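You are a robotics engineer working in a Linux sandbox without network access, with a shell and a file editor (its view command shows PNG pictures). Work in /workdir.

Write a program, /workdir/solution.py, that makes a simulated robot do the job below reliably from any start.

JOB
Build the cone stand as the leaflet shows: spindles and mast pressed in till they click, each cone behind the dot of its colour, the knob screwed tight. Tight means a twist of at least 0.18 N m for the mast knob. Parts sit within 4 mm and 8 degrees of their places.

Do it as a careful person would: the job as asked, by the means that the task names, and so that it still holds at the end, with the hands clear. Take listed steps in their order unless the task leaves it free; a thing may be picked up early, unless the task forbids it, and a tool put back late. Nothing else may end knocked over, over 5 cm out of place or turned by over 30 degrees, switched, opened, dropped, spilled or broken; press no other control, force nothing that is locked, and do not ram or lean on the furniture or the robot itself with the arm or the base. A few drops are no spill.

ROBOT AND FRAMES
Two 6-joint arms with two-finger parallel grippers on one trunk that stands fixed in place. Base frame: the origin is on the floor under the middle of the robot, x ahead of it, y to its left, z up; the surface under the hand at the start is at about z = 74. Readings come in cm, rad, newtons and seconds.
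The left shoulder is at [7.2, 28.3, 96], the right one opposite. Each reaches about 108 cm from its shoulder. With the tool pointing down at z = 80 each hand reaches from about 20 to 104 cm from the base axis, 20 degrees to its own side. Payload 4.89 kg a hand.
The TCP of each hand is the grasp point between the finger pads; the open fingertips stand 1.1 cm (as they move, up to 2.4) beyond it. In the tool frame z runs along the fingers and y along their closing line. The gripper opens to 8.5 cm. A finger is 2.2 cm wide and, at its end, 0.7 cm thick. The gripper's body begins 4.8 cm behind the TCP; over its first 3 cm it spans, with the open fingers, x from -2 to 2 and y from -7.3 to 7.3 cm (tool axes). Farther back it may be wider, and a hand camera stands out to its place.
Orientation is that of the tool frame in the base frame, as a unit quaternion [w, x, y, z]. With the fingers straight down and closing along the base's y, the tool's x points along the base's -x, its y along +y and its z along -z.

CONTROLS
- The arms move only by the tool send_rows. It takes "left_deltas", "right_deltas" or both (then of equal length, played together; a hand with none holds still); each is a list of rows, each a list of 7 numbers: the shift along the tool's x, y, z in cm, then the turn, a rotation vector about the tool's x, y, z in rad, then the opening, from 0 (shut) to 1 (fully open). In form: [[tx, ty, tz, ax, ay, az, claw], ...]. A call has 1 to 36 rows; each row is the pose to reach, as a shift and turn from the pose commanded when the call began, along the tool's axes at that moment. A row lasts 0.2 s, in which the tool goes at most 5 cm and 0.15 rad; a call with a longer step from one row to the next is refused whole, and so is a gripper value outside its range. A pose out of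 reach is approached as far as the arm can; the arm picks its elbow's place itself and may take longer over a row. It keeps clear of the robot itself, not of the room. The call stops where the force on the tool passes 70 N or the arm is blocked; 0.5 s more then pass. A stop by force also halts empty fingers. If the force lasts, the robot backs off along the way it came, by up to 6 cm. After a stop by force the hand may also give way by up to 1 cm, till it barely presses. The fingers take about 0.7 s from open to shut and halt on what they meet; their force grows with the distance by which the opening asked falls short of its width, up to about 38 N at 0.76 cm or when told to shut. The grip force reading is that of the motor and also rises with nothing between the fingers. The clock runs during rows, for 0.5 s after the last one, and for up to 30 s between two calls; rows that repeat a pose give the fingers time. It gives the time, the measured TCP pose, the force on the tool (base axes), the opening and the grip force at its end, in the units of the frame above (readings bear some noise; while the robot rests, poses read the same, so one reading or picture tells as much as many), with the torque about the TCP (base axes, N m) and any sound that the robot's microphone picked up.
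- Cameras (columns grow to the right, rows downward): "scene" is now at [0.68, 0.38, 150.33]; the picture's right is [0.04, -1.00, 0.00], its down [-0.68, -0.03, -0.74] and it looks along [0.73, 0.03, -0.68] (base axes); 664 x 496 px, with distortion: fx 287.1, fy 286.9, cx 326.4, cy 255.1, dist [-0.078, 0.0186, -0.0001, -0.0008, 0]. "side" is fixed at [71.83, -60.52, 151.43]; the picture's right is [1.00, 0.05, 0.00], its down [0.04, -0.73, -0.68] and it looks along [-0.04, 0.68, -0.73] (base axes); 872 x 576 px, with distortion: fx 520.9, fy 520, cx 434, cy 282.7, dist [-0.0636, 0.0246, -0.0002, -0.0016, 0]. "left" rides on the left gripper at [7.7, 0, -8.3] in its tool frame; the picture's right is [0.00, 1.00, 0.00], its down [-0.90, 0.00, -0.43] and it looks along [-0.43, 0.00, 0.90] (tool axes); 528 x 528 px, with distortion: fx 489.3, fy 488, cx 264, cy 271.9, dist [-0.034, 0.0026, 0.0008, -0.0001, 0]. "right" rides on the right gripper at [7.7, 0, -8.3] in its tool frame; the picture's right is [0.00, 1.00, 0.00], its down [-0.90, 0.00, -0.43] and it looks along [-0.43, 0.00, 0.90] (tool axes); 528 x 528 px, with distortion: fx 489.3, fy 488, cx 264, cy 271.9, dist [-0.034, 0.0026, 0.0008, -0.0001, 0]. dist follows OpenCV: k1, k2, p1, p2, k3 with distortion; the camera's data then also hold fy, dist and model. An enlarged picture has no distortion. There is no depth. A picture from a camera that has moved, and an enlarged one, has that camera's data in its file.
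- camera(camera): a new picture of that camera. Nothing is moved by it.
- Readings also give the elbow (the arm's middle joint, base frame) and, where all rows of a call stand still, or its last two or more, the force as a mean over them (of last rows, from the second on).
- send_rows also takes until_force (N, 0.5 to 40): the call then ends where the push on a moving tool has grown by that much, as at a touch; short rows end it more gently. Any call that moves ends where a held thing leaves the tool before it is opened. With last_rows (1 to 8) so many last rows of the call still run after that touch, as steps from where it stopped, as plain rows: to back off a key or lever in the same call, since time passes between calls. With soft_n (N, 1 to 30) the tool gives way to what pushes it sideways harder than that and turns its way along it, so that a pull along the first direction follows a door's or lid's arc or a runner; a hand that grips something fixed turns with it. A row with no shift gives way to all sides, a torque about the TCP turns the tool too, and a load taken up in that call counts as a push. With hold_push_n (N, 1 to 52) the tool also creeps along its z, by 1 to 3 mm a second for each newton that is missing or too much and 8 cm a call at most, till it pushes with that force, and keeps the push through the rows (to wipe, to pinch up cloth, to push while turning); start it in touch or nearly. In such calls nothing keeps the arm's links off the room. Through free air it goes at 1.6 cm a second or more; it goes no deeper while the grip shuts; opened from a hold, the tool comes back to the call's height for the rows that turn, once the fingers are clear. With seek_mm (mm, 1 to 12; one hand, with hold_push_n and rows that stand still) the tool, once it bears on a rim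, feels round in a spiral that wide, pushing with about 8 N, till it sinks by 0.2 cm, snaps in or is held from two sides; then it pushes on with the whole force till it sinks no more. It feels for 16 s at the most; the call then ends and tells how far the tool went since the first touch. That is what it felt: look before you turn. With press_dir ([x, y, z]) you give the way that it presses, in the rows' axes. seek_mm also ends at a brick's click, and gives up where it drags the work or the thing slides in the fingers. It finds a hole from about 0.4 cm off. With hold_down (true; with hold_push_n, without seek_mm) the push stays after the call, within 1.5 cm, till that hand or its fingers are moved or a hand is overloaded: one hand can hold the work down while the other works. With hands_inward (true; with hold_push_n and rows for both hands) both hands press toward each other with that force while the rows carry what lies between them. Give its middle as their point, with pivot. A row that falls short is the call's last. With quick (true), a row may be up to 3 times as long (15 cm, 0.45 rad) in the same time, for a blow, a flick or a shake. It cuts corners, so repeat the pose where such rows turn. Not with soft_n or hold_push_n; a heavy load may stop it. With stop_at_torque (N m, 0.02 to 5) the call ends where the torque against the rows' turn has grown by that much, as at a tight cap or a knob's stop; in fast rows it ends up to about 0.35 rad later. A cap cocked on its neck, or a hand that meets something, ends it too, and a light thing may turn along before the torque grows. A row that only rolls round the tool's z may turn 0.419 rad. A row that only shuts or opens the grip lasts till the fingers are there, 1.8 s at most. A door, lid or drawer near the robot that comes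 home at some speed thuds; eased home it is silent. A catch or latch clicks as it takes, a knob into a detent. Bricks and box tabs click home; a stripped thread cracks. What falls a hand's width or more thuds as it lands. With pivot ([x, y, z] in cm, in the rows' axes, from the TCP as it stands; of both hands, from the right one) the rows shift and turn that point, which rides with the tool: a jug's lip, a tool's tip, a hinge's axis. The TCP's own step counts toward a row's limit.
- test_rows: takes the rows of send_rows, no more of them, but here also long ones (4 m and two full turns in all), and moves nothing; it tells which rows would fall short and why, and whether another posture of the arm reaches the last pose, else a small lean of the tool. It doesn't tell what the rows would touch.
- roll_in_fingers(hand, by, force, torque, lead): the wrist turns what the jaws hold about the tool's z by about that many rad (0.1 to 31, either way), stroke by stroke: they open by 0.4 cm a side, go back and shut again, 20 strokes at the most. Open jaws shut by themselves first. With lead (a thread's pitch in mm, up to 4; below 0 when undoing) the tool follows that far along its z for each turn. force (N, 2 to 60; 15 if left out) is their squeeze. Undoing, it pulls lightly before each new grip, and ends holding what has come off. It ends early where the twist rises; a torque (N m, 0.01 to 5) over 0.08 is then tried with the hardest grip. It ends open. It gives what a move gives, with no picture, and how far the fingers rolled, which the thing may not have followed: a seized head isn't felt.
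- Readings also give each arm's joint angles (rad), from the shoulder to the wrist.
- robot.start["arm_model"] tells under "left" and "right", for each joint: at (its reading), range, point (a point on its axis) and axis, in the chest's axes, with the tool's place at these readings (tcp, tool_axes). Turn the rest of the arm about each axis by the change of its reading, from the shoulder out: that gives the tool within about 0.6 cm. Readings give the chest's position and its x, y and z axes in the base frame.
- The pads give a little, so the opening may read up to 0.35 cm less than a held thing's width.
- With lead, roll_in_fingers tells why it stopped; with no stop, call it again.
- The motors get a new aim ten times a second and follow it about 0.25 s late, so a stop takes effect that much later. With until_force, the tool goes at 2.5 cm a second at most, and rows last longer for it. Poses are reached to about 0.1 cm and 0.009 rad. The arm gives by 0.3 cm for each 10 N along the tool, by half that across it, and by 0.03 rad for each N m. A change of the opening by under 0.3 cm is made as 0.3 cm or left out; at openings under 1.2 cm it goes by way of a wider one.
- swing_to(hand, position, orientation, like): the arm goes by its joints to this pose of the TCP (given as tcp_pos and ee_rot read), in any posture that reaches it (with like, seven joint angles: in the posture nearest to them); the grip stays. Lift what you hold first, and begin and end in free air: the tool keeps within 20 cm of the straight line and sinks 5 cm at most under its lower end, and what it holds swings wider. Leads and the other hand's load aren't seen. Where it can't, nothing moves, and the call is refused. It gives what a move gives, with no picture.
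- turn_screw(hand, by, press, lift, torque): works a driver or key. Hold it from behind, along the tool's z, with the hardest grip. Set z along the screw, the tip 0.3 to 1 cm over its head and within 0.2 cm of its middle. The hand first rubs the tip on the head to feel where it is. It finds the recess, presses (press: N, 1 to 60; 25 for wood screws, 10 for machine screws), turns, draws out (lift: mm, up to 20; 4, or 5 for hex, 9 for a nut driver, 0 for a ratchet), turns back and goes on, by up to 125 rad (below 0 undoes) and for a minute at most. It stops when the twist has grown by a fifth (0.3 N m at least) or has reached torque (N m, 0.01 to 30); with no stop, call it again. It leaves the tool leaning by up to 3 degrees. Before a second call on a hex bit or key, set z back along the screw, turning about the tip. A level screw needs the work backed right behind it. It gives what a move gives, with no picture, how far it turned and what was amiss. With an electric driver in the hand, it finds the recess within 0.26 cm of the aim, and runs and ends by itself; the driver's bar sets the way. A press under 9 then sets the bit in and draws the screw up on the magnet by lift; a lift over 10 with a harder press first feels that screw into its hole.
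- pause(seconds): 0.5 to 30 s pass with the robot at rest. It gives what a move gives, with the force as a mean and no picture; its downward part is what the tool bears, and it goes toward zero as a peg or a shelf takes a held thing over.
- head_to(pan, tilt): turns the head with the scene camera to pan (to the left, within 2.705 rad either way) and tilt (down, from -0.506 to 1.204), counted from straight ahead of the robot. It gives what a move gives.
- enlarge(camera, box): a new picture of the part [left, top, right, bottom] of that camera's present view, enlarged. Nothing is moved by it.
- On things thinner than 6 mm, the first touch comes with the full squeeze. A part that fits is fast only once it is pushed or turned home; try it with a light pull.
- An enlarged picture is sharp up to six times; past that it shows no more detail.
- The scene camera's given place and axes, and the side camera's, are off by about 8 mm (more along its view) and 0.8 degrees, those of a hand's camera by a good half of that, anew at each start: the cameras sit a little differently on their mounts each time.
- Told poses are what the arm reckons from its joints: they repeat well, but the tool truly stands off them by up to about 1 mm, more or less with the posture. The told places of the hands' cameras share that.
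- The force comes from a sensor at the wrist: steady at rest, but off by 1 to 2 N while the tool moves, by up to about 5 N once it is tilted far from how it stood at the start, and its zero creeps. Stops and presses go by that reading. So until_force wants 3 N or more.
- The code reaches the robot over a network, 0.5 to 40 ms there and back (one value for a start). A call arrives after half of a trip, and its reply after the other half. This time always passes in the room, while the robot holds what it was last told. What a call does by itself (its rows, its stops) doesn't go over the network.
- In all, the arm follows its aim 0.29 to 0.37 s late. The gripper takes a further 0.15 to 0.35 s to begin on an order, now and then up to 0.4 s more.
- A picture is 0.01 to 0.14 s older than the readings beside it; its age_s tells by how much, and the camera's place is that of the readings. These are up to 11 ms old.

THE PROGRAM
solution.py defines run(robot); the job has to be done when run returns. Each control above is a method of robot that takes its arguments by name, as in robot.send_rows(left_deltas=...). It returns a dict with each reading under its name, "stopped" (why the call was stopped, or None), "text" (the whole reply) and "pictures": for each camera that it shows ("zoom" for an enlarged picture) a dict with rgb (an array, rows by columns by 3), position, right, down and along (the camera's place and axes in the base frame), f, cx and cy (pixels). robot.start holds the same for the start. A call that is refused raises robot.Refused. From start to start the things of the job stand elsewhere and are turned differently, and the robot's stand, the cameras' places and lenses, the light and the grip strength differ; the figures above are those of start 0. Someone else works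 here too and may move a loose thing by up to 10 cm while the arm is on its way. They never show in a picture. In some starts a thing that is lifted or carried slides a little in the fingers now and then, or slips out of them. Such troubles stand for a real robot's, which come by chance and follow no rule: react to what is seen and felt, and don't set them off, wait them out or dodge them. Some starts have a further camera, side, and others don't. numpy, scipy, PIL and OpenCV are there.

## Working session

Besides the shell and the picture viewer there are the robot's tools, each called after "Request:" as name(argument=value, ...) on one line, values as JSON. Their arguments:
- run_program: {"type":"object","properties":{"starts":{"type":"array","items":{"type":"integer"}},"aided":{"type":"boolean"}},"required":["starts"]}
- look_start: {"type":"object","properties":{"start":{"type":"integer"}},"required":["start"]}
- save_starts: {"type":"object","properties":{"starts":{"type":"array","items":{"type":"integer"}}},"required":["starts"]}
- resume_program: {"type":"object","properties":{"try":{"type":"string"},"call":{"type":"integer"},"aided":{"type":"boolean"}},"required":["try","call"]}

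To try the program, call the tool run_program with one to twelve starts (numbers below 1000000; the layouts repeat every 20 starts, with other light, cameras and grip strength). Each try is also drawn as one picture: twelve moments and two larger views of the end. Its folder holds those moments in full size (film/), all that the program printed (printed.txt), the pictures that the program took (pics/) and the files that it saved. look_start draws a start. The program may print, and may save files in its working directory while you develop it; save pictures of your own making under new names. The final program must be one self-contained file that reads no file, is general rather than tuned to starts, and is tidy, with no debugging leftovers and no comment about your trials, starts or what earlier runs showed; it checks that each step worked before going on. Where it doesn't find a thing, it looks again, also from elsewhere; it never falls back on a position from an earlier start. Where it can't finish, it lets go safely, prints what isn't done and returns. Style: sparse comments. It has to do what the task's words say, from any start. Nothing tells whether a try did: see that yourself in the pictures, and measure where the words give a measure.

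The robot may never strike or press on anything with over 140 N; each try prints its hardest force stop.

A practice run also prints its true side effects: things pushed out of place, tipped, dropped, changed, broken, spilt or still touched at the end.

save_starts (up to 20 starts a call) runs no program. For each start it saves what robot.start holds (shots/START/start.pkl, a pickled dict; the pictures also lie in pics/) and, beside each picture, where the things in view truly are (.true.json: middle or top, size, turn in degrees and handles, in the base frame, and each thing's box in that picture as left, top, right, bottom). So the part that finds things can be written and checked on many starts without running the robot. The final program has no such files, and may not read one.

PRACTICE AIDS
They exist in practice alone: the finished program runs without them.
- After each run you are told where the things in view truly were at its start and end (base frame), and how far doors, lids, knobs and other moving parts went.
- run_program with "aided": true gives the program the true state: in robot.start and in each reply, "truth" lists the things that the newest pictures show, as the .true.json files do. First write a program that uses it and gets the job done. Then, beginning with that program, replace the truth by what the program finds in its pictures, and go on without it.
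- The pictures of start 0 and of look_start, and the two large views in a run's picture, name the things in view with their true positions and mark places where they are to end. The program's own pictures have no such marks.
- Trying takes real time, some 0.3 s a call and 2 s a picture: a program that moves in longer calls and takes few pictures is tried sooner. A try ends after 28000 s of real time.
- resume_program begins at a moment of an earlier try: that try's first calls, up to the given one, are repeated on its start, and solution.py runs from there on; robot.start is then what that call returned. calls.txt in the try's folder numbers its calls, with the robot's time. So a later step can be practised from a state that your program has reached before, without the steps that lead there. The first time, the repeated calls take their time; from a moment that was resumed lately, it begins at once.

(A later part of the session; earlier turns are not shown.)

```bash
cd /workdir && cat src/e_table.py src/f_scene.py
```

```text
# Obstacles and grips

CELL, CORNER, CELLS = 0.25, np.array([20., -85.]), np.array([420, 680])
THIN_TRAY, THICK_TRAY = 0.85, 1.7


def cells(points):
    index = np.clip(np.rint((points[..., :2] - CORNER) / CELL).astype(int), 0, CELLS - 1)
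    return index[..., 0], index[..., 1]


def disc(radius):
    return cv2.getStructuringElement(cv2.MORPH_ELLIPSE, (2 * round(radius / CELL) + 1,) * 2)


class Table:
    """Where the mat is bare, where something flat lies on it, and where the leaflet rises."""

    def __init__(self, views, base):
        self.z = base.p[2]
        self.points = np.dstack([np.moveaxis(np.indices(CELLS), 0, -1) * CELL + CORNER, np.full(CELLS, self.z)])
        self.seen, self.mat, self.white = np.zeros((3, *CELLS))
        self.under_base = BASE.contains(base.local(self.points), 0.8)
        self.thickness, self.covered = np.full(CELLS, THICK_TRAY), None
        self.add(views)

        paper = self.covered & (self.white > 0.5 * self.seen) & ~BASE.contains(base.local(self.points), 1.5)
        paper = cv2.morphologyEx(cv2.morphologyEx(np.uint8(paper), cv2.MORPH_OPEN, disc(0.5)), cv2.MORPH_CLOSE, disc(2))
        labels = ndimage.label(paper)[0]
        paper = (labels > 0) & (np.bincount(labels.ravel())[labels] * CELL ** 2 > 120)
        behind = np.maximum.accumulate(paper, 0).cumsum(0) * CELL
        self.leaflet = np.where(behind > 0, np.minimum(1 + 1.8 * behind, 27), 0)

    def add(self, views):
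        for view in views:
            pixels = view.project(self.points)
            shown = view.framed(pixels) & (sample(view.past_fingers(), pixels) > 0.5)
            smooth = cv2.medianBlur(np.uint8(view.mask('mat')), 7)
            self.seen += shown
            self.mat += shown & (sample(smooth, pixels) > 0)
            self.white += shown & (sample(view.mask('white'), pixels) > 0.5)
        covered = np.uint8((self.mat <= np.minimum(0.15 * self.seen, 1)) & ~self.under_base)
        covered = cv2.morphologyEx(covered, cv2.MORPH_CLOSE, disc(0.25))
        self.covered = (covered & cv2.dilate(cv2.morphologyEx(covered, cv2.MORPH_OPEN, disc(2)), disc(1))) > 0

    def mark_thin(self, spots):
        """Takes what lies round these spots for the thin tray."""
        for spot in spots:
            self.thickness[norm((self.points - spot) * FLAT) < 12] = THIN_TRAY

    def heights(self, floor=0.):
        """Flat things count as high as a tray, unless a part that rests on one at height floor shows them lower."""
        flat = np.minimum(self.thickness, floor - self.z) if floor > self.z + 0.4 else self.thickness
        return np.float32(self.z + np.maximum(self.covered * flat, self.leaflet))


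class Relief:
    """The height of all that is in the way, widened by a few margins."""
    MARGINS = 0, 0.25, 0.75, 1.5, 2.75

    def __init__(self, heights, bodies):
        for shape, pose in bodies:
            skin = pose.place(shape.skin)
            np.maximum.at(heights, cells(skin), skin[:, 2])
        self.layers = np.dstack([cv2.dilate(heights, disc(margin)) for margin in self.MARGINS])

    def depth(self, points):
        return (self.layers[cells(points)] - points[:, 2:]).max(0)

    def clearance(self, points, margin):
        return -self.depth(points)[self.MARGINS.index(margin)]


def rate(hand, kind, pose, grip, tool, relief, extra_play=0.):
    """The cost of gripping or letting go of a part at this pose, and the lift that keeps the fingers off the ground."""
    lean = angle_between(tool.axis, -UP)
    if lean > 1.3 or abs(tool.R[2, 1]) > 0.3 or hand.headroom(tool) < 2:
        return np.inf, 0
    spare, roll = hand.spare_reach(tool.raised(max(kind.entry, 4) + 1.5)), abs(hand.roll(tool))
    if spare < 0.7 or roll > ROLL_LIMIT - 0.3 * lean:
        return np.inf, 0
    depth = relief.depth(hand.body(tool, fingers(grip.width, grip.opening)))
    lift = max(0, depth[0] + 0.1)
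    overlap = grip.depth * np.cos(lean) + 1.1 * np.sin(lean) + 0.15 * kind.width - 0.45
    if lift > (kind.play if pose.axis[2] > 0.9 else max(overlap, kind.play)) + extra_play:
        return np.inf, 0
    crowding = np.clip(depth[1:] - lift, 0, 0.5) @ [16, 8, 3, 0.8]
    strain = 0.25 * max(0, 3 - spare) + 0.01 * norm(tool.p - hand.shoulder) + 0.15 * roll
    return crowding + 2 * lift + 5 * lean + 20 * abs(tool.R[2, 1]) + strain, lift


def ways_to_take(hands, part, grips, relief):
    """The grips that have room, the best first: each as its cost, the hand, the grip and the part's turn."""
    ways, poses = [], [part.pose @ turned for turned in part.kind.alike]
    for hand, grip in itertools.product(hands, grips):
        costs = []
        for pose in poses:
            tool = pose @ grip.pose
            tried = sum(norm(tool.p - old.p) < 1.5 and abs(tool.R[:, 1] @ old.R[:, 1]) > 0.85 for old in part.tried_grips)
            costs.append(rate(hand, part.kind, pose, grip, tool, relief, 0.08)[0] + 3 * tried)
        lever = norm((part.pose.place(grip.point) - part.middle) * FLAT)
        cost = min(costs) + 0.4 * lever + 3.5 * (grip.opening - grip.width < 1.5)
        if cost < np.inf:
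            ways.append((cost, hand, grip, part.kind.alike[int(np.argmin(costs))]))
    return sorted(ways, key=first)


def best_release(hand, kind, grip, hold, goals, relief, screwing=False):
    """The cost of the best of these goals, and its number. Screwing wants an upright tool that is wound back."""
    costs, back = [], hold.inverse()
    for goal in goals:
        tool = goal @ back
        cost = rate(hand, kind, goal, grip, tool, relief, 0.4)[0]
        if screwing:
            cost += 2 * (ROLL_LIMIT - hand.roll(tool)) if angle_between(tool.axis, -UP) < 0.1 else np.inf
        costs.append(cost)
    return min(costs), int(np.argmin(costs))


def best_way(ways, kind, goals, relief, screwing=False):
    """Of the ways to take a part, the one that also suits one of the goals best, or None."""
    least, best = np.inf, None
    for cost, hand, grip, turned in ways:
        if cost + 0.8 < least:
            cost += best_release(hand, kind, grip, grip.pose.inverse(), goals, relief, screwing)[0]
            if cost < least:
                least, best = cost, (hand, grip, turned)
    return best


# What is where

LIKELY, SURE = 0.29, 0.37


def slack(kind, pose, shift, height, lean=0.001):
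    free_to_turn = kind.sides < 24 or abs(pose.axis[2]) < 0.9
    return [shift, shift, height, lean, lean, 0.1 if free_to_turn else 0.001]


def quality(kind, sighting):
    """How surely a sighting is the part. The ends of a lying rod show little, so its sides count too."""
    lying_rod = kind.clicks and sighting.pose.axis[2] < 0.9
    return (sighting.match + sighting.worst) / 2 - 0.04 if lying_rod else sighting.worst


def measure(kind, guesses, views, others, shift, height, tipped=None, **options):
    """Fits a part to the views, and lets it lean, from the pose tipped if given, where that matches clearly better."""
    sightings = []
    for shape in [kind.shape] + [MAST_IN_STAND] * int(kind is MAST and guesses[0].axis[2] > 0.9):
        best = max((fit(shape, guess, views, slack(kind, guess, shift, height), others, **options) for guess in guesses),
                   key=lambda sighting: sighting.match)
        guess = tipped or best.pose
        leaning = fit(shape, guess, views, slack(kind, guess, shift, height + 0.1, 0.2), others, **options)
        gain = leaning.match + leaning.worst - best.match - best.worst
        sightings.append(leaning if gain > (0.1 if tipped else 0.2) else best)
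    return max(sightings, key=lambda sighting: sighting.worst)


class Scene:
    def __init__(self):
        self.parts = [Part(kind) for kind, count in KIT.items() for _ in range(count)]
        self.base, self.table, self.stands, self.doubtful_spots, self.first_views = None, None, [], [], []

    def loose(self, kind=None):
        return [part for part in self.parts if part.seat is None and part.pose is not None and kind in (None, part.kind)]

    def missing(self, kind):
        return [part for part in self.parts if part.kind is kind and part.pose is None]

    def seated_on(self, pose):
        return [part for part in self.seated() if norm((part.pose.p - pose.p) * FLAT) < 1]

    def bodies(self, but=()):
        placed = [(part.shape, part.pose) for part in self.parts if part.pose is not None and part not in but]
        return [(BASE, self.base), *placed]

    def relief(self, but=(), floor=0.):
        return Relief(self.table.heights(floor), self.bodies(but) + self.stands)

    def relief_round(self, part):
        return self.relief([part, *self.seated_on(part.pose)], part.span[0])

    def set_base(self, pose):
        self.base = Pose(pose.p, turn(swing(pose.axis, UP)) @ pose.R)
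        for part in self.seated():
            part.pose = self.base @ part.seat

    def seated(self, kinds=KIT):
        return [part for part in self.parts if part.seat is not None and part.kind in kinds]

    def stand(self, parts):
        return Group([(BASE, Pose())] + [(part.shape, part.seat) for part in parts])

    def find_base(self, views, centre, radius, others=()):
        stances = [turned.raised(self.table.z if self.table else TABLE_MIDDLE[2]) for turned in turns(72)]
        stand = self.stand(self.seated())
        for view in views:
            sightings = [fit(stand, pose, [view], [0.5, 0.5, 0.7, 0.002, 0.002, 0.05], others, widths=WIDE, seen=0.4)
                         for pose in search(BASE, view, stances, centre, radius)]
            best = max(sightings, key=lambda sighting: sighting.match, default=None)
            if best and best.match > (0.38 if self.seated() else 0.48):
                self.set_base(best.pose)
                return True
        return False

    def track_base(self, view, carried=()):
        """Measures the stand anew, by the parts that have no play, and gives its pose as this view shows it."""
        fixed = self.seated([SPINDLE, MAST, GUIDE])
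        stand, others, best = self.stand(fixed), [*self.bodies(but=fixed)[1:], *carried], None
        for shift in sorted(square_grid(0.6, 0.6), key=norm):
            sighting = fit(stand, self.base.shifted(shift), [view], [0.4, 0.4, 0.1, 0.002, 0.002, 0.02], others,
                           widths=WIDE, seen=0.05)
            best = sighting if best is None or sighting.match > best.match else best
            if best.match > 0.48:
                break
        if best.match < 0.25:
            raise BaseMoved('the base is not where it was')
        self.set_base(best.pose)
        return best.pose

    def doubts(self, point):
        return sum(norm(point - spot) < 1.5 for spot in self.doubtful_spots)

    def doubt(self, part):
        self.doubtful_spots.append(part.middle)
        part.lose(part.middle)

    def has_twin(self, kind, pose, but=None):
        """Whether this is a part that is known already."""
        return any(norm(part.middle - pose.place(kind.shape.middle)) < (1.7 if part.seat is None else 2.6)
                   for part in self.loose(kind) + self.seated([kind]) if part is not but)

    def could_rest(self, kind, pose, relief):
        """Whether a part would be borne there, without being in another thing or behind the leaflet."""
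        skin, core = pose.place(kind.shape.skin), pose.place(kind.shape.pieces[0].probes(0))
        inside = np.any([shape.contains(other.local(core), -0.1) for shape, other in self.bodies()], 0)
        return (skin[:, 2].min() > self.table.z - 0.6 and relief.clearance(skin, 0.75) < 2.4 and inside.mean() < 0.3
                and self.table.leaflet[cells(pose.place(kind.shape.middle))] < 2 and not self.has_twin(kind, pose))

    def grounded(self, kind, pose):
        """Raises a standing part that was measured as sunk into the table or the base."""
        on_base = BASE.contains(self.base.local(pose.at_height(self.table.z + 1).p[None]), 0)[0]
        sunk = self.table.z + on_base * PLATE - pose.place(kind.shape.skin)[:, 2].min()
        return pose.raised(sunk) if abs(pose.axis[2]) > 0.99 and 0 < sunk < 0.6 else pose

    def handicap(self, kind, sighting):
        """Counts against a find that one view alone shows, that has misled before, or whose edges were always there."""
        pose, handicap = sighting.pose, 0.05 * (len(sighting.matches) < 2)
        if kind.clicks and pose.axis[2] < 0.9:
            old = fit(kind.shape, pose, self.first_views, slack(kind, pose, 0.1, 0.1), widths=(1.5, 0.8), seen=0.5)
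            handicap += max(old.match - 0.18, 0)
        return handicap + 0.07 * self.doubts(pose.place(kind.shape.middle))

    def find(self, kind, views, centre, radius, floors, tilts, more_views=()):
        """Gives poses to the parts of this kind that have none, as far as the pictures show them."""
        missing, shape, others, relief, found = self.missing(kind), kind.shape, self.bodies(), self.relief(), []
        known = [other.place(body.middle) for body, other in others]

        def best_finds(least):
            kept = []
            for score, pose in sorted(found, key=first, reverse=True):
                middle = pose.place(shape.middle)
                if score > least and all(norm(middle - other.place(shape.middle)) > kind.width + 0.5 for other in kept):
                    kept.append(pose)
            return kept[:len(missing)]

        for floor, tilt, view in itertools.product(floors, tilts, views):
            if len(best_finds(SURE)) == len(missing):
                break
            taken = np.array(known + [pose.place(shape.middle) for pose in best_finds(SURE)])
            stances, look = kind.stances(self.table.z + floor, tilt), MAST_IN_STAND if (kind, tilt) == (MAST, 0) else shape
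            for pose in search(look, view, stances, centre, radius, others, self.table.leaflet):
                if norm(taken - pose.place(shape.middle)).min() < 1.2:
                    continue
                rough = fit(look, pose, [view], slack(kind, pose, 0.7, 1), others, seen=0.4)
                edges = quality(kind, rough)
                if edges < 0.15 or tint(shape, rough.pose, view) < np.clip(0.65 - edges, 0.1, 0.4):
                    continue
                tipped = None if more_views else triangulate(shape, rough.pose, view, views, others)
                fine = measure(kind, [rough.pose], [*views, *more_views], others, 0.7, 1, tipped, widths=WIDE, seen=0.45)
                if self.could_rest(kind, fine.pose, relief):
                    handicap = self.handicap(kind, fine) + 0.03 * (tilt > 0)
                    found.append(((edges + 2 * quality(kind, fine)) / 3 - handicap, fine.pose))
        for part, pose in zip(missing, best_finds(LIKELY)):
            part.pose = self.grounded(kind, pose)
        for part, pose in zip(missing, best_finds(0.2)):
            part.last_seen = pose.place(shape.middle) if part.last_seen is None else part.last_seen

    def take_stock(self, views, close_views):
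        self.table = Table(views + close_views, self.base)
        for kind in KIT:
            on_left = kind in (PAD, SPINDLE, HOLDER)
            self.find(kind, views[::-1] if on_left else views, TABLE_MIDDLE, 60, [1.7 if kind is PAD else 0.6],
                      [0] if kind is MAST else [0, *kind.rests], close_views)

    def note_supports(self):
        """Infers the stands and the trays' heights from the parts on them."""
        for part in self.loose():
            floor = part.span[0] - self.table.z
            if part.kind in STANDS and part.upright and floor > (2 if part.kind is PAD else 0.4):
                self.stands.append((STANDS[part.kind], part.pose))
        self.table.mark_thin([part.middle for part in self.loose() if part.kind not in (PAD, SPINDLE, HOLDER)
                              and abs(part.span[0] - self.table.z - THIN_TRAY) < 0.4])

    def review(self, views, centre):
        """Follows loose parts that these views show to have been moved."""
        for part in self.loose():
            old, kind = part.pose, part.kind
            sighting = fit(part.shape, old, views, slack(kind, old, 0.3, 0.3), self.bodies(but=[part]), seen=0.6)
            if len(sighting.matches) == len(views) and quality(kind, sighting) < 0.2 and not self.missing(kind):
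                part.pose = None
                self.find(kind, views, centre, 22, [0.6], [0, *kind.rests])
                part.pose = part.pose or old

    def examine(self, part, views):
        """Measures a loose part's pose from close by, as far as the views can show it."""
        shape, others = part.shape, self.bodies(but=[part])
        views = [view for view in views if view.outline(shape, part.pose, others)[2] > 0.25]
        if not views:
            return
        body = part.pose.place(shape.pieces[0].probes(0).mean(0))
        guesses = [part.pose] + (search(shape, views[0], [part.pose], body, 2, count=1) if len(views) == 1 else [])
        best = measure(part.kind, guesses, views, others, 0.3, 0.3, widths=(6, 3, 1.5, 0.8))
        off_colour = tint(shape, best.pose, views[0]) < 0.25 and best.match < 0.5
        unlike = quality(part.kind, best) < LIKELY - 0.03 or best.matches[-1] < 0.2 or off_colour
        if unlike or self.has_twin(part.kind, best.pose, but=part):
            self.doubt(part)
            raise Trouble(f'the {part.kind.name} is not where it was')
        part.pose = self.grounded(part.kind, best.pose)

    def resting_places(self, kind):
        """Lists of poses on the bare mat in front of the base: standing if the part can, else lying or leaning."""
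        relief = self.relief()
        crowded = cv2.dilate(np.uint8(relief.layers[..., -1] > self.table.z + 0.1), disc(3))
        spots = self.table.points[::16, ::16][crowded[::16, ::16] == 0]
        spots = spots[np.argsort(norm(spots - self.base.p + [22, 0, 0]))][:12:2]
        for tilt in [*kind.rests[:1], 1.1] if kind.clicks else [0, *kind.rests[:1]]:
            rests = [heading @ kind.resting(tilt) @ side for heading in turns(12)
                     for side in turns(2 if tilt and kind.sides > 1 else 1)]
            for spot in spots:
                goals = [rest.shifted(spot) for rest in rests]
                if goals := [goal for goal in goals if relief.clearance(goal.place(kind.shape.skin), 1.5) > -0.05]:
                    yield goals
```

```bash
cd /workdir && cat src/g_builder.py
```

```text
# The job

SURVEY = (48, -30), (68, -30), (68, 30), (48, 30), (48, 0), (66, 0)
WIDE_SURVEY = (58, 48), (76, 16), (58, 14), (36, 20), (36, -20), (58, -14), (76, -16), (58, -52)
HUNT = list(itertools.product((56, 82), (-50, -25, 0, 25, 50), [0]))
CALIBRATION = (0, 0, -0.35), (-1.2, 0, -0.1), (0, 0.35, 0), (1.2, 0, -0.1), (0, -0.35, 0)
TIGHT, KNOB_PUSH, THREAD_PITCH, THREAD_TURNS = 0.24, 5.5, 0.1, 6


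class Builder:
    def __init__(self, robot):
        self.hands, self.scene = [Hand(robot, side) for side in ('left', 'right')], Scene()
        self.high = self.hands[0].home.p[2]

    # Looking round

    def park(self, but=None):
        for hand in self.hands:
            if hand is not but and norm(hand.pose.p - hand.home.p) > 1:
                hand.rise(self.high - 7)
                hand.go(hand.home)

    def overview(self, hand, x, y, yaw=0):
        self.park(but=hand)
        hand.rise(self.high - 7)
        hand.opening = hand.opening if hand.load else FULL_OPENING
        hand.go(Pose([x, y, self.high + 6 * bool(hand.load)], spin(yaw) @ DOWN))
        return hand.look()

    def look_from_two_sides(self, point, hand=None, steeply=False):
        hand = hand or max(self.hands, key=lambda h: h.spare_reach(Pose(point, DOWN)) + 10 * (h.pose.p[0] > 45))
        back, aside, yaw = (-1, 0, 1.1) if steeply else (8, 9, 0.6)
        return [self.overview(hand, point[0] - back, point[1] + aside * side, -yaw * side) for side in (1, -1)]

    def calibrate(self, hand):
        """Finds how the camera sits on the hand from several views of the base, and gives those views."""
        self.park(but=hand)
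        start, views = self.scene.base, []
        middle = start.place(BASE_MARKS.mean(0))
        heading = spin(hand.joints(Pose(middle, DOWN))[3])
        for yaw, aside, ahead in CALIBRATION:
            axes = heading @ turn([aside, ahead, 0]) @ spin(yaw) @ DOWN @ MOUNT.R
            pose = Pose(middle, axes) @ Pose(-35 * UP) @ MOUNT.inverse()
            hand.go(pose.at_height(max(pose.p[2], start.p[2] + 24.5)))
            views.append(hand.look())

        def unpack(x):
            return MOUNT @ Pose(x[:3], turn(x[3:6])), Pose(start.p + x[6:9], spin(x[9]) @ start.R)

        def errors(x):
            mount, base = unpack(x)
            misses = [view.project(base.place(BASE_MARKS), view.tool @ mount) - pixels for view, pixels in marks]
            return np.r_[np.ravel(misses), x[:3] / 3, x[3:6] / 0.03]

        base = start
        for shifts in square_grid(1, 1), [0], [0]:
            marks = []
            for view in views:
                best = max((fit(BASE, base.shifted(shift), [view], [1, 1, 1, 0.01, 0.01, 0.02],
                                widths=WIDE, seen=0.6) for shift in shifts), key=lambda s: s.match)
                if best.match > 0.48:
                    marks.append((view, view.project(best.pose.place(BASE_MARKS))))
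            if len(marks) < 4:
                return []
            result = least_squares(errors, np.zeros(10), loss='soft_l1', f_scale=0.5)
            hand.mount, base = unpack(result.x)
        self.scene.set_base(base)
        return views if np.std(result.fun) < 0.5 else []

    def survey(self):
        """Maps the table, calibrates both cameras, finds the parts, and gives its views."""
        for hand in self.hands:
            hand.rise(self.high)
        views = [self.overview(self.hands[y < 0], x, y) for x, y in SURVEY]
        fresh, close_views, waiting = views[::-1], [], list(self.hands)
        for spot in WIDE_SURVEY:
            if self.scene.find_base(fresh, TABLE_MIDDLE, 60):
                while waiting and (new := self.calibrate(waiting[0])):
                    close_views, waiting = close_views + new, waiting[1:]
            if not waiting:
                self.scene.take_stock(views, close_views)
                return views, close_views
            fresh = [self.overview(self.hands[y < 0], x, y) for x, y in (SURVEY[-1], spot)]
            views += fresh
        raise GiveUp('the base was not found')

    def hunt(self, part):
        """Looks for a part, first where it was last seen, then over the whole table; the second time from higher up."""
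        scene, kind, again = self.scene, part.kind, part.hunts > 0
        part.hunts += 1
        lacking, near = len(scene.missing(kind)), TABLE_MIDDLE if part.last_seen is None else part.last_seen
        for spot in [near, *sorted(np.array(HUNT, float), key=lambda spot: norm(spot - near))]:
            views = self.look_from_two_sides(spot, steeply=again)
            scene.table.add(views)
            if spot is near:
                scene.review(views, near)
            scene.find(kind, views, spot, 22, [0.6], [0, *kind.rests])
            if len(scene.missing(kind)) == lacking and (again or spot is near):
                floors = [0.6, CONE_TOP, PLATE + SHOULDER] if kind in (MAST, GUIDE, KNOB) else [0.6, 4]
                scene.find(kind, views, spot, 16, floors, [0, *kind.rests, 0.4, 0.8, 1.2, 1.5])
            if len(scene.missing(kind)) < lacking:
                return

    def refind_base(self, hand=None):
        for steeply in False, True:
            views = self.look_from_two_sides(self.scene.base.p, hand, steeply)
            for view in views:
                if self.scene.find_base([view], self.scene.base.p, 16, view.hand.carried(view.tool)):
                    return
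        raise GiveUp('the base was not found')

    # Moving parts

    def travel(self, hand, goal):
        """Goes to goal over the top of all that is in the way."""
        self.park(but=hand)
        relief, jaws, start = self.scene.relief(), fingers(hand.opening, hand.opening), hand.pose

        def body(tool):
            return np.vstack([hand.body(tool, jaws), *(pose.place(shape.skin) for shape, pose in hand.carried(tool))])

        z = self.scene.table.z + 11.5 + max(pose.p[2] - body(pose)[:, 2].min() for pose in (start, goal))
        while True:
            up, over = (hand.within_reach(pose.at_height(max(z, pose.p[2]))) for pose in (start, goal))
            if z > self.high + 8 or all(relief.clearance(body(pose), 1.5) > 1.2 for pose in [up, *hand.path(up, over)]):
                break
            z += 1.5
        hand.rise(up.p[2])
        hand.go(over)
        if over.p[2] > goal.p[2] + 1:
            hand.go(goal)

    def ways_to_take(self, part):
        relief = self.scene.relief_round(part)
        return (part.upright and ways_to_take(self.hands, part, part.kind.grips(upright=True), relief)
                or ways_to_take(self.hands, part, part.kind.grips(upright=False), relief))

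    def take(self, part, hand, grip, turned):
        scene, kind = self.scene, part.kind
        part.pose = part.pose @ turned

        def above(height):
            tool = part.pose @ grip.pose
            tips = tool.place(fingers(grip.width, grip.opening).skin)[:, 2].min()
            return hand.within_reach(tool.raised(height - tips))

        hand.opening = grip.opening
        part.tried_grips.append(part.pose @ grip.pose)
        self.travel(hand, above(max(part.span[1] + 5, scene.table.z + 11.5)))
        views = [hand.look()]
        scene.examine(part, views)
        hand.settle(hand.within_reach((part.pose @ grip.pose).at_height(hand.pose.p[2])), within=0.3)
        hand.lower(above(part.span[1] + 0.8).p[2], force=7, gently=0)
        scene.examine(part, [*views, hand.look()])

        tool = part.pose @ grip.pose
        cost, lift = rate(hand, kind, part.pose, grip, tool, scene.relief_round(part), 0.15)
        if cost == np.inf:
            raise Trouble(f'there is no room to grip the {kind.name}')
        hand.settle(tool.at_height(hand.pose.p[2]))
        if hand.lower(tool.p[2] + lift) > 0.3:
            raise Trouble(f'the fingers met something beside the {kind.name}')
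        if kind.squeeze:
            hand.squeeze(kind.squeeze)
        else:
            hand.set_opening(0.)
        if not grip.fits(hand.width):
            raise Trouble(f'the {kind.name} is not between the fingers')

        # The flat fingers centre the part and square it to their faces.
        seen = hand.pose.inverse() @ part.pose
        R = pitch(rotvec(seen.R @ grip.pose.R)[1]) @ grip.pose.R.T
        hand.load, hand.grip, hand.hold = part, grip, Pose(seen.place(grip.point) * [1, 0, 1] - R @ grip.point, R)
        part.lose(part.middle)

    def check_hold(self, hand, view):
        """Makes sure that the part is still held, and follows it where it has slid in the fingers."""
        kind, held = hand.load.kind, view.tool @ hand.hold
        best = follow_slide(kind.held, held, view.tool.place((fingertip(hand.width) - hand.grip.depth) * UP), view)
        if hand.width < 0.3 or (kind is PAD and tint(kind.shape, best.pose, view) < 0.5):
            hand.load.lose(held.p)
            hand.load = None
            raise Trouble(f'the {kind.name} is no longer held')
        if best.match > 0.25:
            hand.hold = view.tool.inverse() @ best.pose

    def carry(self, hand, goals, hover, screwing=False):
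        """Brings the held part above the best of the goals and gives that goal's number."""
        kind, relief = hand.load.kind, self.scene.relief(self.scene.seated_on(goals[0]))
        cost, best = best_release(hand, kind, hand.grip, hand.hold, goals, relief, screwing)
        if cost == np.inf:
            raise Trouble(f'the {kind.name} cannot be put in as it is held')
        self.travel(hand, (goals[best] @ hand.hold.inverse()).raised(hover))
        return best

    def let_go(self, hand):
        part = hand.load
        part.pose, hand.load = hand.pose @ hand.hold, None
        hand.set_opening(hand.grip.opening)
        hand.rise(max(hand.pose.p[2] + 3, part.span[1] + 5.5))

    def set_down(self, hand, goals):
        goal = goals[self.carry(hand, goals, 4)]
        self.check_hold(hand, hand.look())
        tool = goal @ hand.hold.inverse()
        hand.go(tool.raised(3))
        hand.lower(tool.p[2] - 0.3, force=4, gently=1.2)
        self.let_go(hand)

    def move_aside(self, part, ways):
        """Puts the part on the bare mat, standing if that can be done. Tells whether there was a way."""
        relief = self.scene.relief([part])
        for goals in self.scene.resting_places(part.kind) if ways else ():
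            if way := best_way(ways, part.kind, goals, relief):
                self.take(part, *way)
                self.set_down(way[0], goals)
                return True
        return False

    def make_room(self, part):
        """Has a part that the fingers cannot get at looked for anew; if it is still there, moves a neighbour."""
        scene = self.scene
        for other in sorted(scene.loose(), key=lambda other: norm((other.middle - part.middle) * FLAT)):
            near = other is not part and norm((other.middle - part.middle) * FLAT) < 9 + part.shape.radius
            if near and scene.doubts(part.middle) and self.move_aside(other, self.ways_to_take(other)):
                return
        scene.doubt(part)

    def recover(self):
        """Gets both hands empty and clear after a step has gone wrong."""
        for hand in self.hands:
            if norm(hand.pose.p - hand.home.p) < 1 and not hand.load:
                continue
            with contextlib.suppress(Trouble):
                if hand.load:
                    hand.send(np.zeros((3, 6)))
                    self.check_hold(hand, hand.look())
                    kind, relief = hand.load.kind, self.scene.relief()
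                    for goals in self.scene.resting_places(kind):
                        if best_release(hand, kind, hand.grip, hand.hold, goals, relief)[0] < np.inf:
                            self.set_down(hand, goals)
                            break
            with contextlib.suppress(Trouble):
                if hand.load:
                    part, hand.load = hand.load, None
                    part.lose((hand.pose @ hand.hold).p)
                    if hand.width > 0.3:
                        hand.lower(self.scene.table.z + 3, force=4)
                hand.set_opening(max(hand.opening, min(hand.width + 1.5, FULL_OPENING)))
                hand.rise(min(hand.pose.p[2] + 10, self.high))

    # Putting together

    def insert(self, hand, goal, attempt):
        """Lowers the held part onto its seat, feeling for the way in where it catches. Tells whether it went in."""
        kind, tool = hand.load.kind, goal @ hand.hold.inverse()
        z = tool.p[2]
        lift = rate(hand, kind, goal, hand.grip, tool, self.scene.relief(self.scene.seated_on(goal)), 0.4)[1]
        hand.sounds.clear()
        hand.settle(tool.raised(kind.entry + 0.8), hand.hold.p)
        if kind is KNOB:
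            return self.start_thread(hand, z, attempt)
        if hand.lower(z + kind.entry - 0.6, gently=2) < 0.3:
            hand.lower(z + lift - 0.2)
        for reach in (5, 9) if kind is not PAD else ():
            if hand.pose.p[2] - z > (0.7 if kind.clicks else 0.4) and hand.width > 0.3 and not hand.clicked:
                hand.press(8, rows=2, seek_mm=reach)
                hand.lower(z - 0.2)
        entered = hand.pose.p[2] - z < kind.entry - (0.5 if kind.clicks else 1.2) and hand.width > 0.3
        if not (kind.clicks and entered):
            return entered or hand.clicked
        for force in (15, 21) if kind is MAST or attempt else (16,):
            if not hand.clicked:
                hand.press(force)
        return hand.clicked or kind is MAST or attempt > 1 or hand.is_fast()

    def push_home(self, part):
        """Presses on a part's top, round the spindle or mast that it is on. Gives the hand that did it."""
        kind = part.kind
        ways = ways_to_take(self.hands, part, kind.pushes(), self.scene.relief_round(part))
        if not ways:
            raise Trouble(f'the {kind.name} cannot be pushed home')
        _, hand, push, turned = ways[0]
        tool = part.pose @ turned @ push.pose
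        hand.opening = push.opening
        self.travel(hand, hand.within_reach(tool.raised(kind.entry + 1.5)))
        hand.settle(tool.raised(kind.entry + 1.5))
        hand.lower(tool.p[2] - 0.1, force=8, gently=1.5)
        if kind.clicks or kind is KNOB:
            hand.press(32)
        hand.rise(hand.pose.p[2] + kind.entry + 2)
        hand.set_opening(kind.width + 2.5)
        return hand

    def sits(self, hand, part, seat):
        part.pose, view = self.scene.base @ seat, hand.look()
        goal = self.scene.track_base(view) @ seat
        sighting = fit(part.shape, goal, [view], slack(part.kind, goal, 0.1, 0.25), self.scene.bodies(but=[part]))
        off = sighting.pose.place(part.shape.middle) - goal.place(part.shape.middle)
        return sighting.match > 0.3 and norm(off * FLAT) < 0.35 and abs(off[2]) < 0.35

    def finish(self, part, seat, hand=None):
        """Sees that the part sits in its place. It is pushed home unless the given hand finds it there."""
        part.pose = self.scene.base @ seat
        if not (hand and self.sits(hand, part, seat)) and not self.sits(self.push_home(part), part, seat):
            part.lose(part.middle)
            raise Trouble(f'the {part.kind.name} does not sit in its place')
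        part.seat = seat
        self.scene.set_base(self.scene.base)

    def start_thread(self, hand, z, attempt):
        """Sets the knob on the stud and gives it a first turn. Tells whether the thread has taken it."""
        hand.lower(z + 0.3, force=4, gently=2)
        if attempt:
            hand.press(KNOB_PUSH, rows=2, seek_mm=3)
        hand.press(KNOB_PUSH - 1, rows=3)
        axis = hand.hold.place(hand.grip.point) * FLAT
        angles = np.arange(0.14, max(hand.roll(hand.pose) + ROLL_LIMIT, 0.2), 0.14)[:36]
        hand.send([np.r_[axis - spin(a) @ axis, 0, 0, a] for a in angles], hold_push_n=KNOB_PUSH - 1)
        return hand.width > 0.3 and (attempt > 2 or hand.is_fast())

    def regrip(self, hand, point):
        """Lets go of the knob, winds the wrist back and grips again at point. Gives how far the knob drew the hand."""
        hand.set_opening(KNOB.width + 1.2)
        hand.send([(0, 0, -0.3, 0, 0, 0)])
        hand.roll_by(hand.roll(hand.pose) - ROLL_LIMIT)
        hand.settle(Pose(point, turn(swing(hand.pose.axis, -UP)) @ hand.pose.R))
        hand.set_opening(0.)
        if not hand.grip.fits(hand.width):
            raise Trouble('the knob is not on the mast')
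        closing = hand.pose.R[:, 1]
        return (hand.pose.p - point) @ closing * closing

    def tighten(self, hand):
        """Turns in small steps till the knob is tight, the wrist ends or the fingers slide. Gives turn and twist."""
        zero = hand.read('torque')[2]
        hand.press(KNOB_PUSH, rows=3, hold_down=True)
        zero, height = (zero + hand.read('torque')[2]) / 2, hand.pose.p[2]
        turned, twist, twists = 0, 0, [0] * 4
        while twist < TIGHT and hand.roll(hand.pose) > 0.3 - ROLL_LIMIT and hand.pose.p[2] > height - 0.3:
            angle = np.clip(1.2 * (TIGHT - twists[-1]), 0.04, 0.3)
            hand.send([(0, 0, 0, 0, 0, angle)] * 3, hold_push_n=KNOB_PUSH, hold_down=True)
            twists.append(hand.read('torque')[2] - zero)
            turned, twist = turned + angle, max(np.mean(twists[-2:]), np.mean(twists[-4:]) + 0.025)
        return turned, twist

    def screw(self, hand, goal, to_go):
        """Runs the knob down stroke by stroke, by an angle of about to_go, and tightens it.

        The hand presses throughout, since the twist alone would spring the mast from its catch."""
        part, hand.load, twist = hand.load, None, 0
        centre = ((hand.pose @ hand.hold).p + goal.p) / 2 * FLAT + (goal @ hand.grip.pose).raised(0.15).p * UP
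        part.lose(goal.p)
        while twist < TIGHT:
            if to_go < -45:
                raise Trouble('the knob does not tighten')
            centre += self.regrip(hand, centre + max(to_go, 0) / (2 * np.pi) * THREAD_PITCH * UP)
            turned = min(hand.roll(hand.pose) + ROLL_LIMIT, to_go - 4)
            if turned > 1.5:
                hand.roll_by(turned, hold_push_n=KNOB_PUSH)
            else:
                turned, twist = self.tighten(hand)
            to_go -= max(turned, 2 * (twist < TIGHT))
        hand.set_opening(hand.grip.opening)
        hand.rise(hand.pose.p[2] + 6)

    def bring_in(self, hand, seats):
        """Carries the held part to the handiest of these like seats and inserts it. Gives that seat and its pose."""
        scene, kind = self.scene, hand.load.kind
        for attempt in range(5):
            seat = seats[self.carry(hand, [scene.base @ seat for seat in seats], kind.entry + 2, kind is KNOB)]
            view = hand.look()
            self.check_hold(hand, view)
            try:
                goal = scene.track_base(view, hand.carried(view.tool)) @ seat
            except BaseMoved:
                self.refind_base(hand)
                continue
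            if self.insert(hand, goal, attempt):
                return seat, goal
        raise Trouble(f'the {kind.name} does not go in')

    def put_in(self, part, seat, ways):
        """Takes the part and fits it. Tells whether there was a way to."""
        scene, kind, screwing = self.scene, part.kind, part.kind is KNOB
        seats = [seat @ turned for turned in kind.alike]
        off = (scene.base @ seat).local(part.pose.p)
        in_place = part.upright and norm(off * FLAT) < 0.5 and not kind.clicks
        if in_place and not screwing:
            self.finish(part, seat)
            return True
        goals = [scene.base @ turned for turned in seats]
        way = best_way(ways, kind, goals, scene.relief([part, *scene.seated_on(goals[0])]), screwing)
        if way is None:
            return False
        hand, goal = way[0], scene.base @ seat
        self.take(part, *way)
        if not in_place:
            seat, goal = self.bring_in(hand, seats)
        if screwing:
            self.screw(hand, goal, 0 if in_place else 2 * np.pi * THREAD_TURNS - 5)
            sound = 'pop' not in hand.sounds[-1:]
        else:
            sound = hand.clicked or not kind.clicks
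            self.let_go(hand)
        self.finish(part, seat, hand if sound else None)
        return True

    def advance(self, places):
        """Does one thing toward filling these places: finds a part, fits one, or makes one easier to take."""
        scene = self.scene
        for part in scene.parts:
            if part.pose is None and part.hunts == 0:
                return self.hunt(part)
        blocked = []
        for kind, seat in places:
            for part in sorted(scene.loose(kind), key=lambda part: norm(part.middle - scene.base.place(seat.p))):
                if part not in blocked:
                    ways = self.ways_to_take(part)
                    direct = ways if part.upright or kind.clicks else []
                    if self.put_in(part, seat, direct) or self.move_aside(part, ways):
                        return
                    blocked.append(part)
        if blocked:
            return self.make_room(blocked[0])
        part = min((part for kind, _ in places for part in scene.missing(kind)), key=lambda part: part.hunts)
        if part.hunts > 1:
            raise GiveUp(f'the {part.kind.name} was not found')
        self.hunt(part)

    def fill(self, places):
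        for _ in range(16 + 4 * len(places)):
            places = [(kind, seat) for kind, seat in places
                      if all(part.kind is not kind for part in self.scene.seated_on(self.scene.base @ seat))]
            if not places:
                return
            try:
                self.advance(places)
            except GiveUp:
                raise
            except Trouble as trouble:
                self.recover()
                if isinstance(trouble, BaseMoved):
                    self.refind_base()
        raise GiveUp(f'the {places[0][0].name} would not go into its place')

    def dot_colours(self, views):
        dots = self.scene.base.place(BASE_MARKS[3:6])
        votes = {colour: sum(sample(view.mask(colour), view.project(dots)) for view in views) for colour in CONE_COLOURS}
        return max(itertools.permutations(CONE_COLOURS), key=lambda order: sum(votes[c][k] for k, c in enumerate(order)))

    def build(self):
        views, close_views = self.survey()
        cones = [CONES[colour] for colour in self.dot_colours(close_views)]
        for part in self.scene.parts:
            if part.pose is None:
                self.hunt(part)
        self.scene.note_supports()
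        self.scene.first_views = views + close_views
        for kinds, z in ([SPINDLE] * 3, 0.4), ([PAD] * 3, PLATE), ([HOLDER] * 3, PLATE + 0.6), (cones, PLATE + 0.6):
            self.fill([(kind, Pose((*hole, z))) for kind, hole in zip(kinds, HOLES)])
        for kind, z in (MAST, 0), (GUIDE, SHOULDER), (KNOB, SHOULDER + GUIDE.length):
            self.fill([(kind, Pose((*SOCKET, PLATE + z), spin(-np.pi / 2)))])


def run(robot):
    builder = Builder(robot)
    try:
        builder.build()
    except Trouble as trouble:
        left = ', '.join(part.kind.name for part in builder.scene.parts if part.seat is None)
        print(f'Not finished: {trouble}. Not in place: {left}.')
        builder.recover()
    with contextlib.suppress(Trouble):
        builder.park()
```

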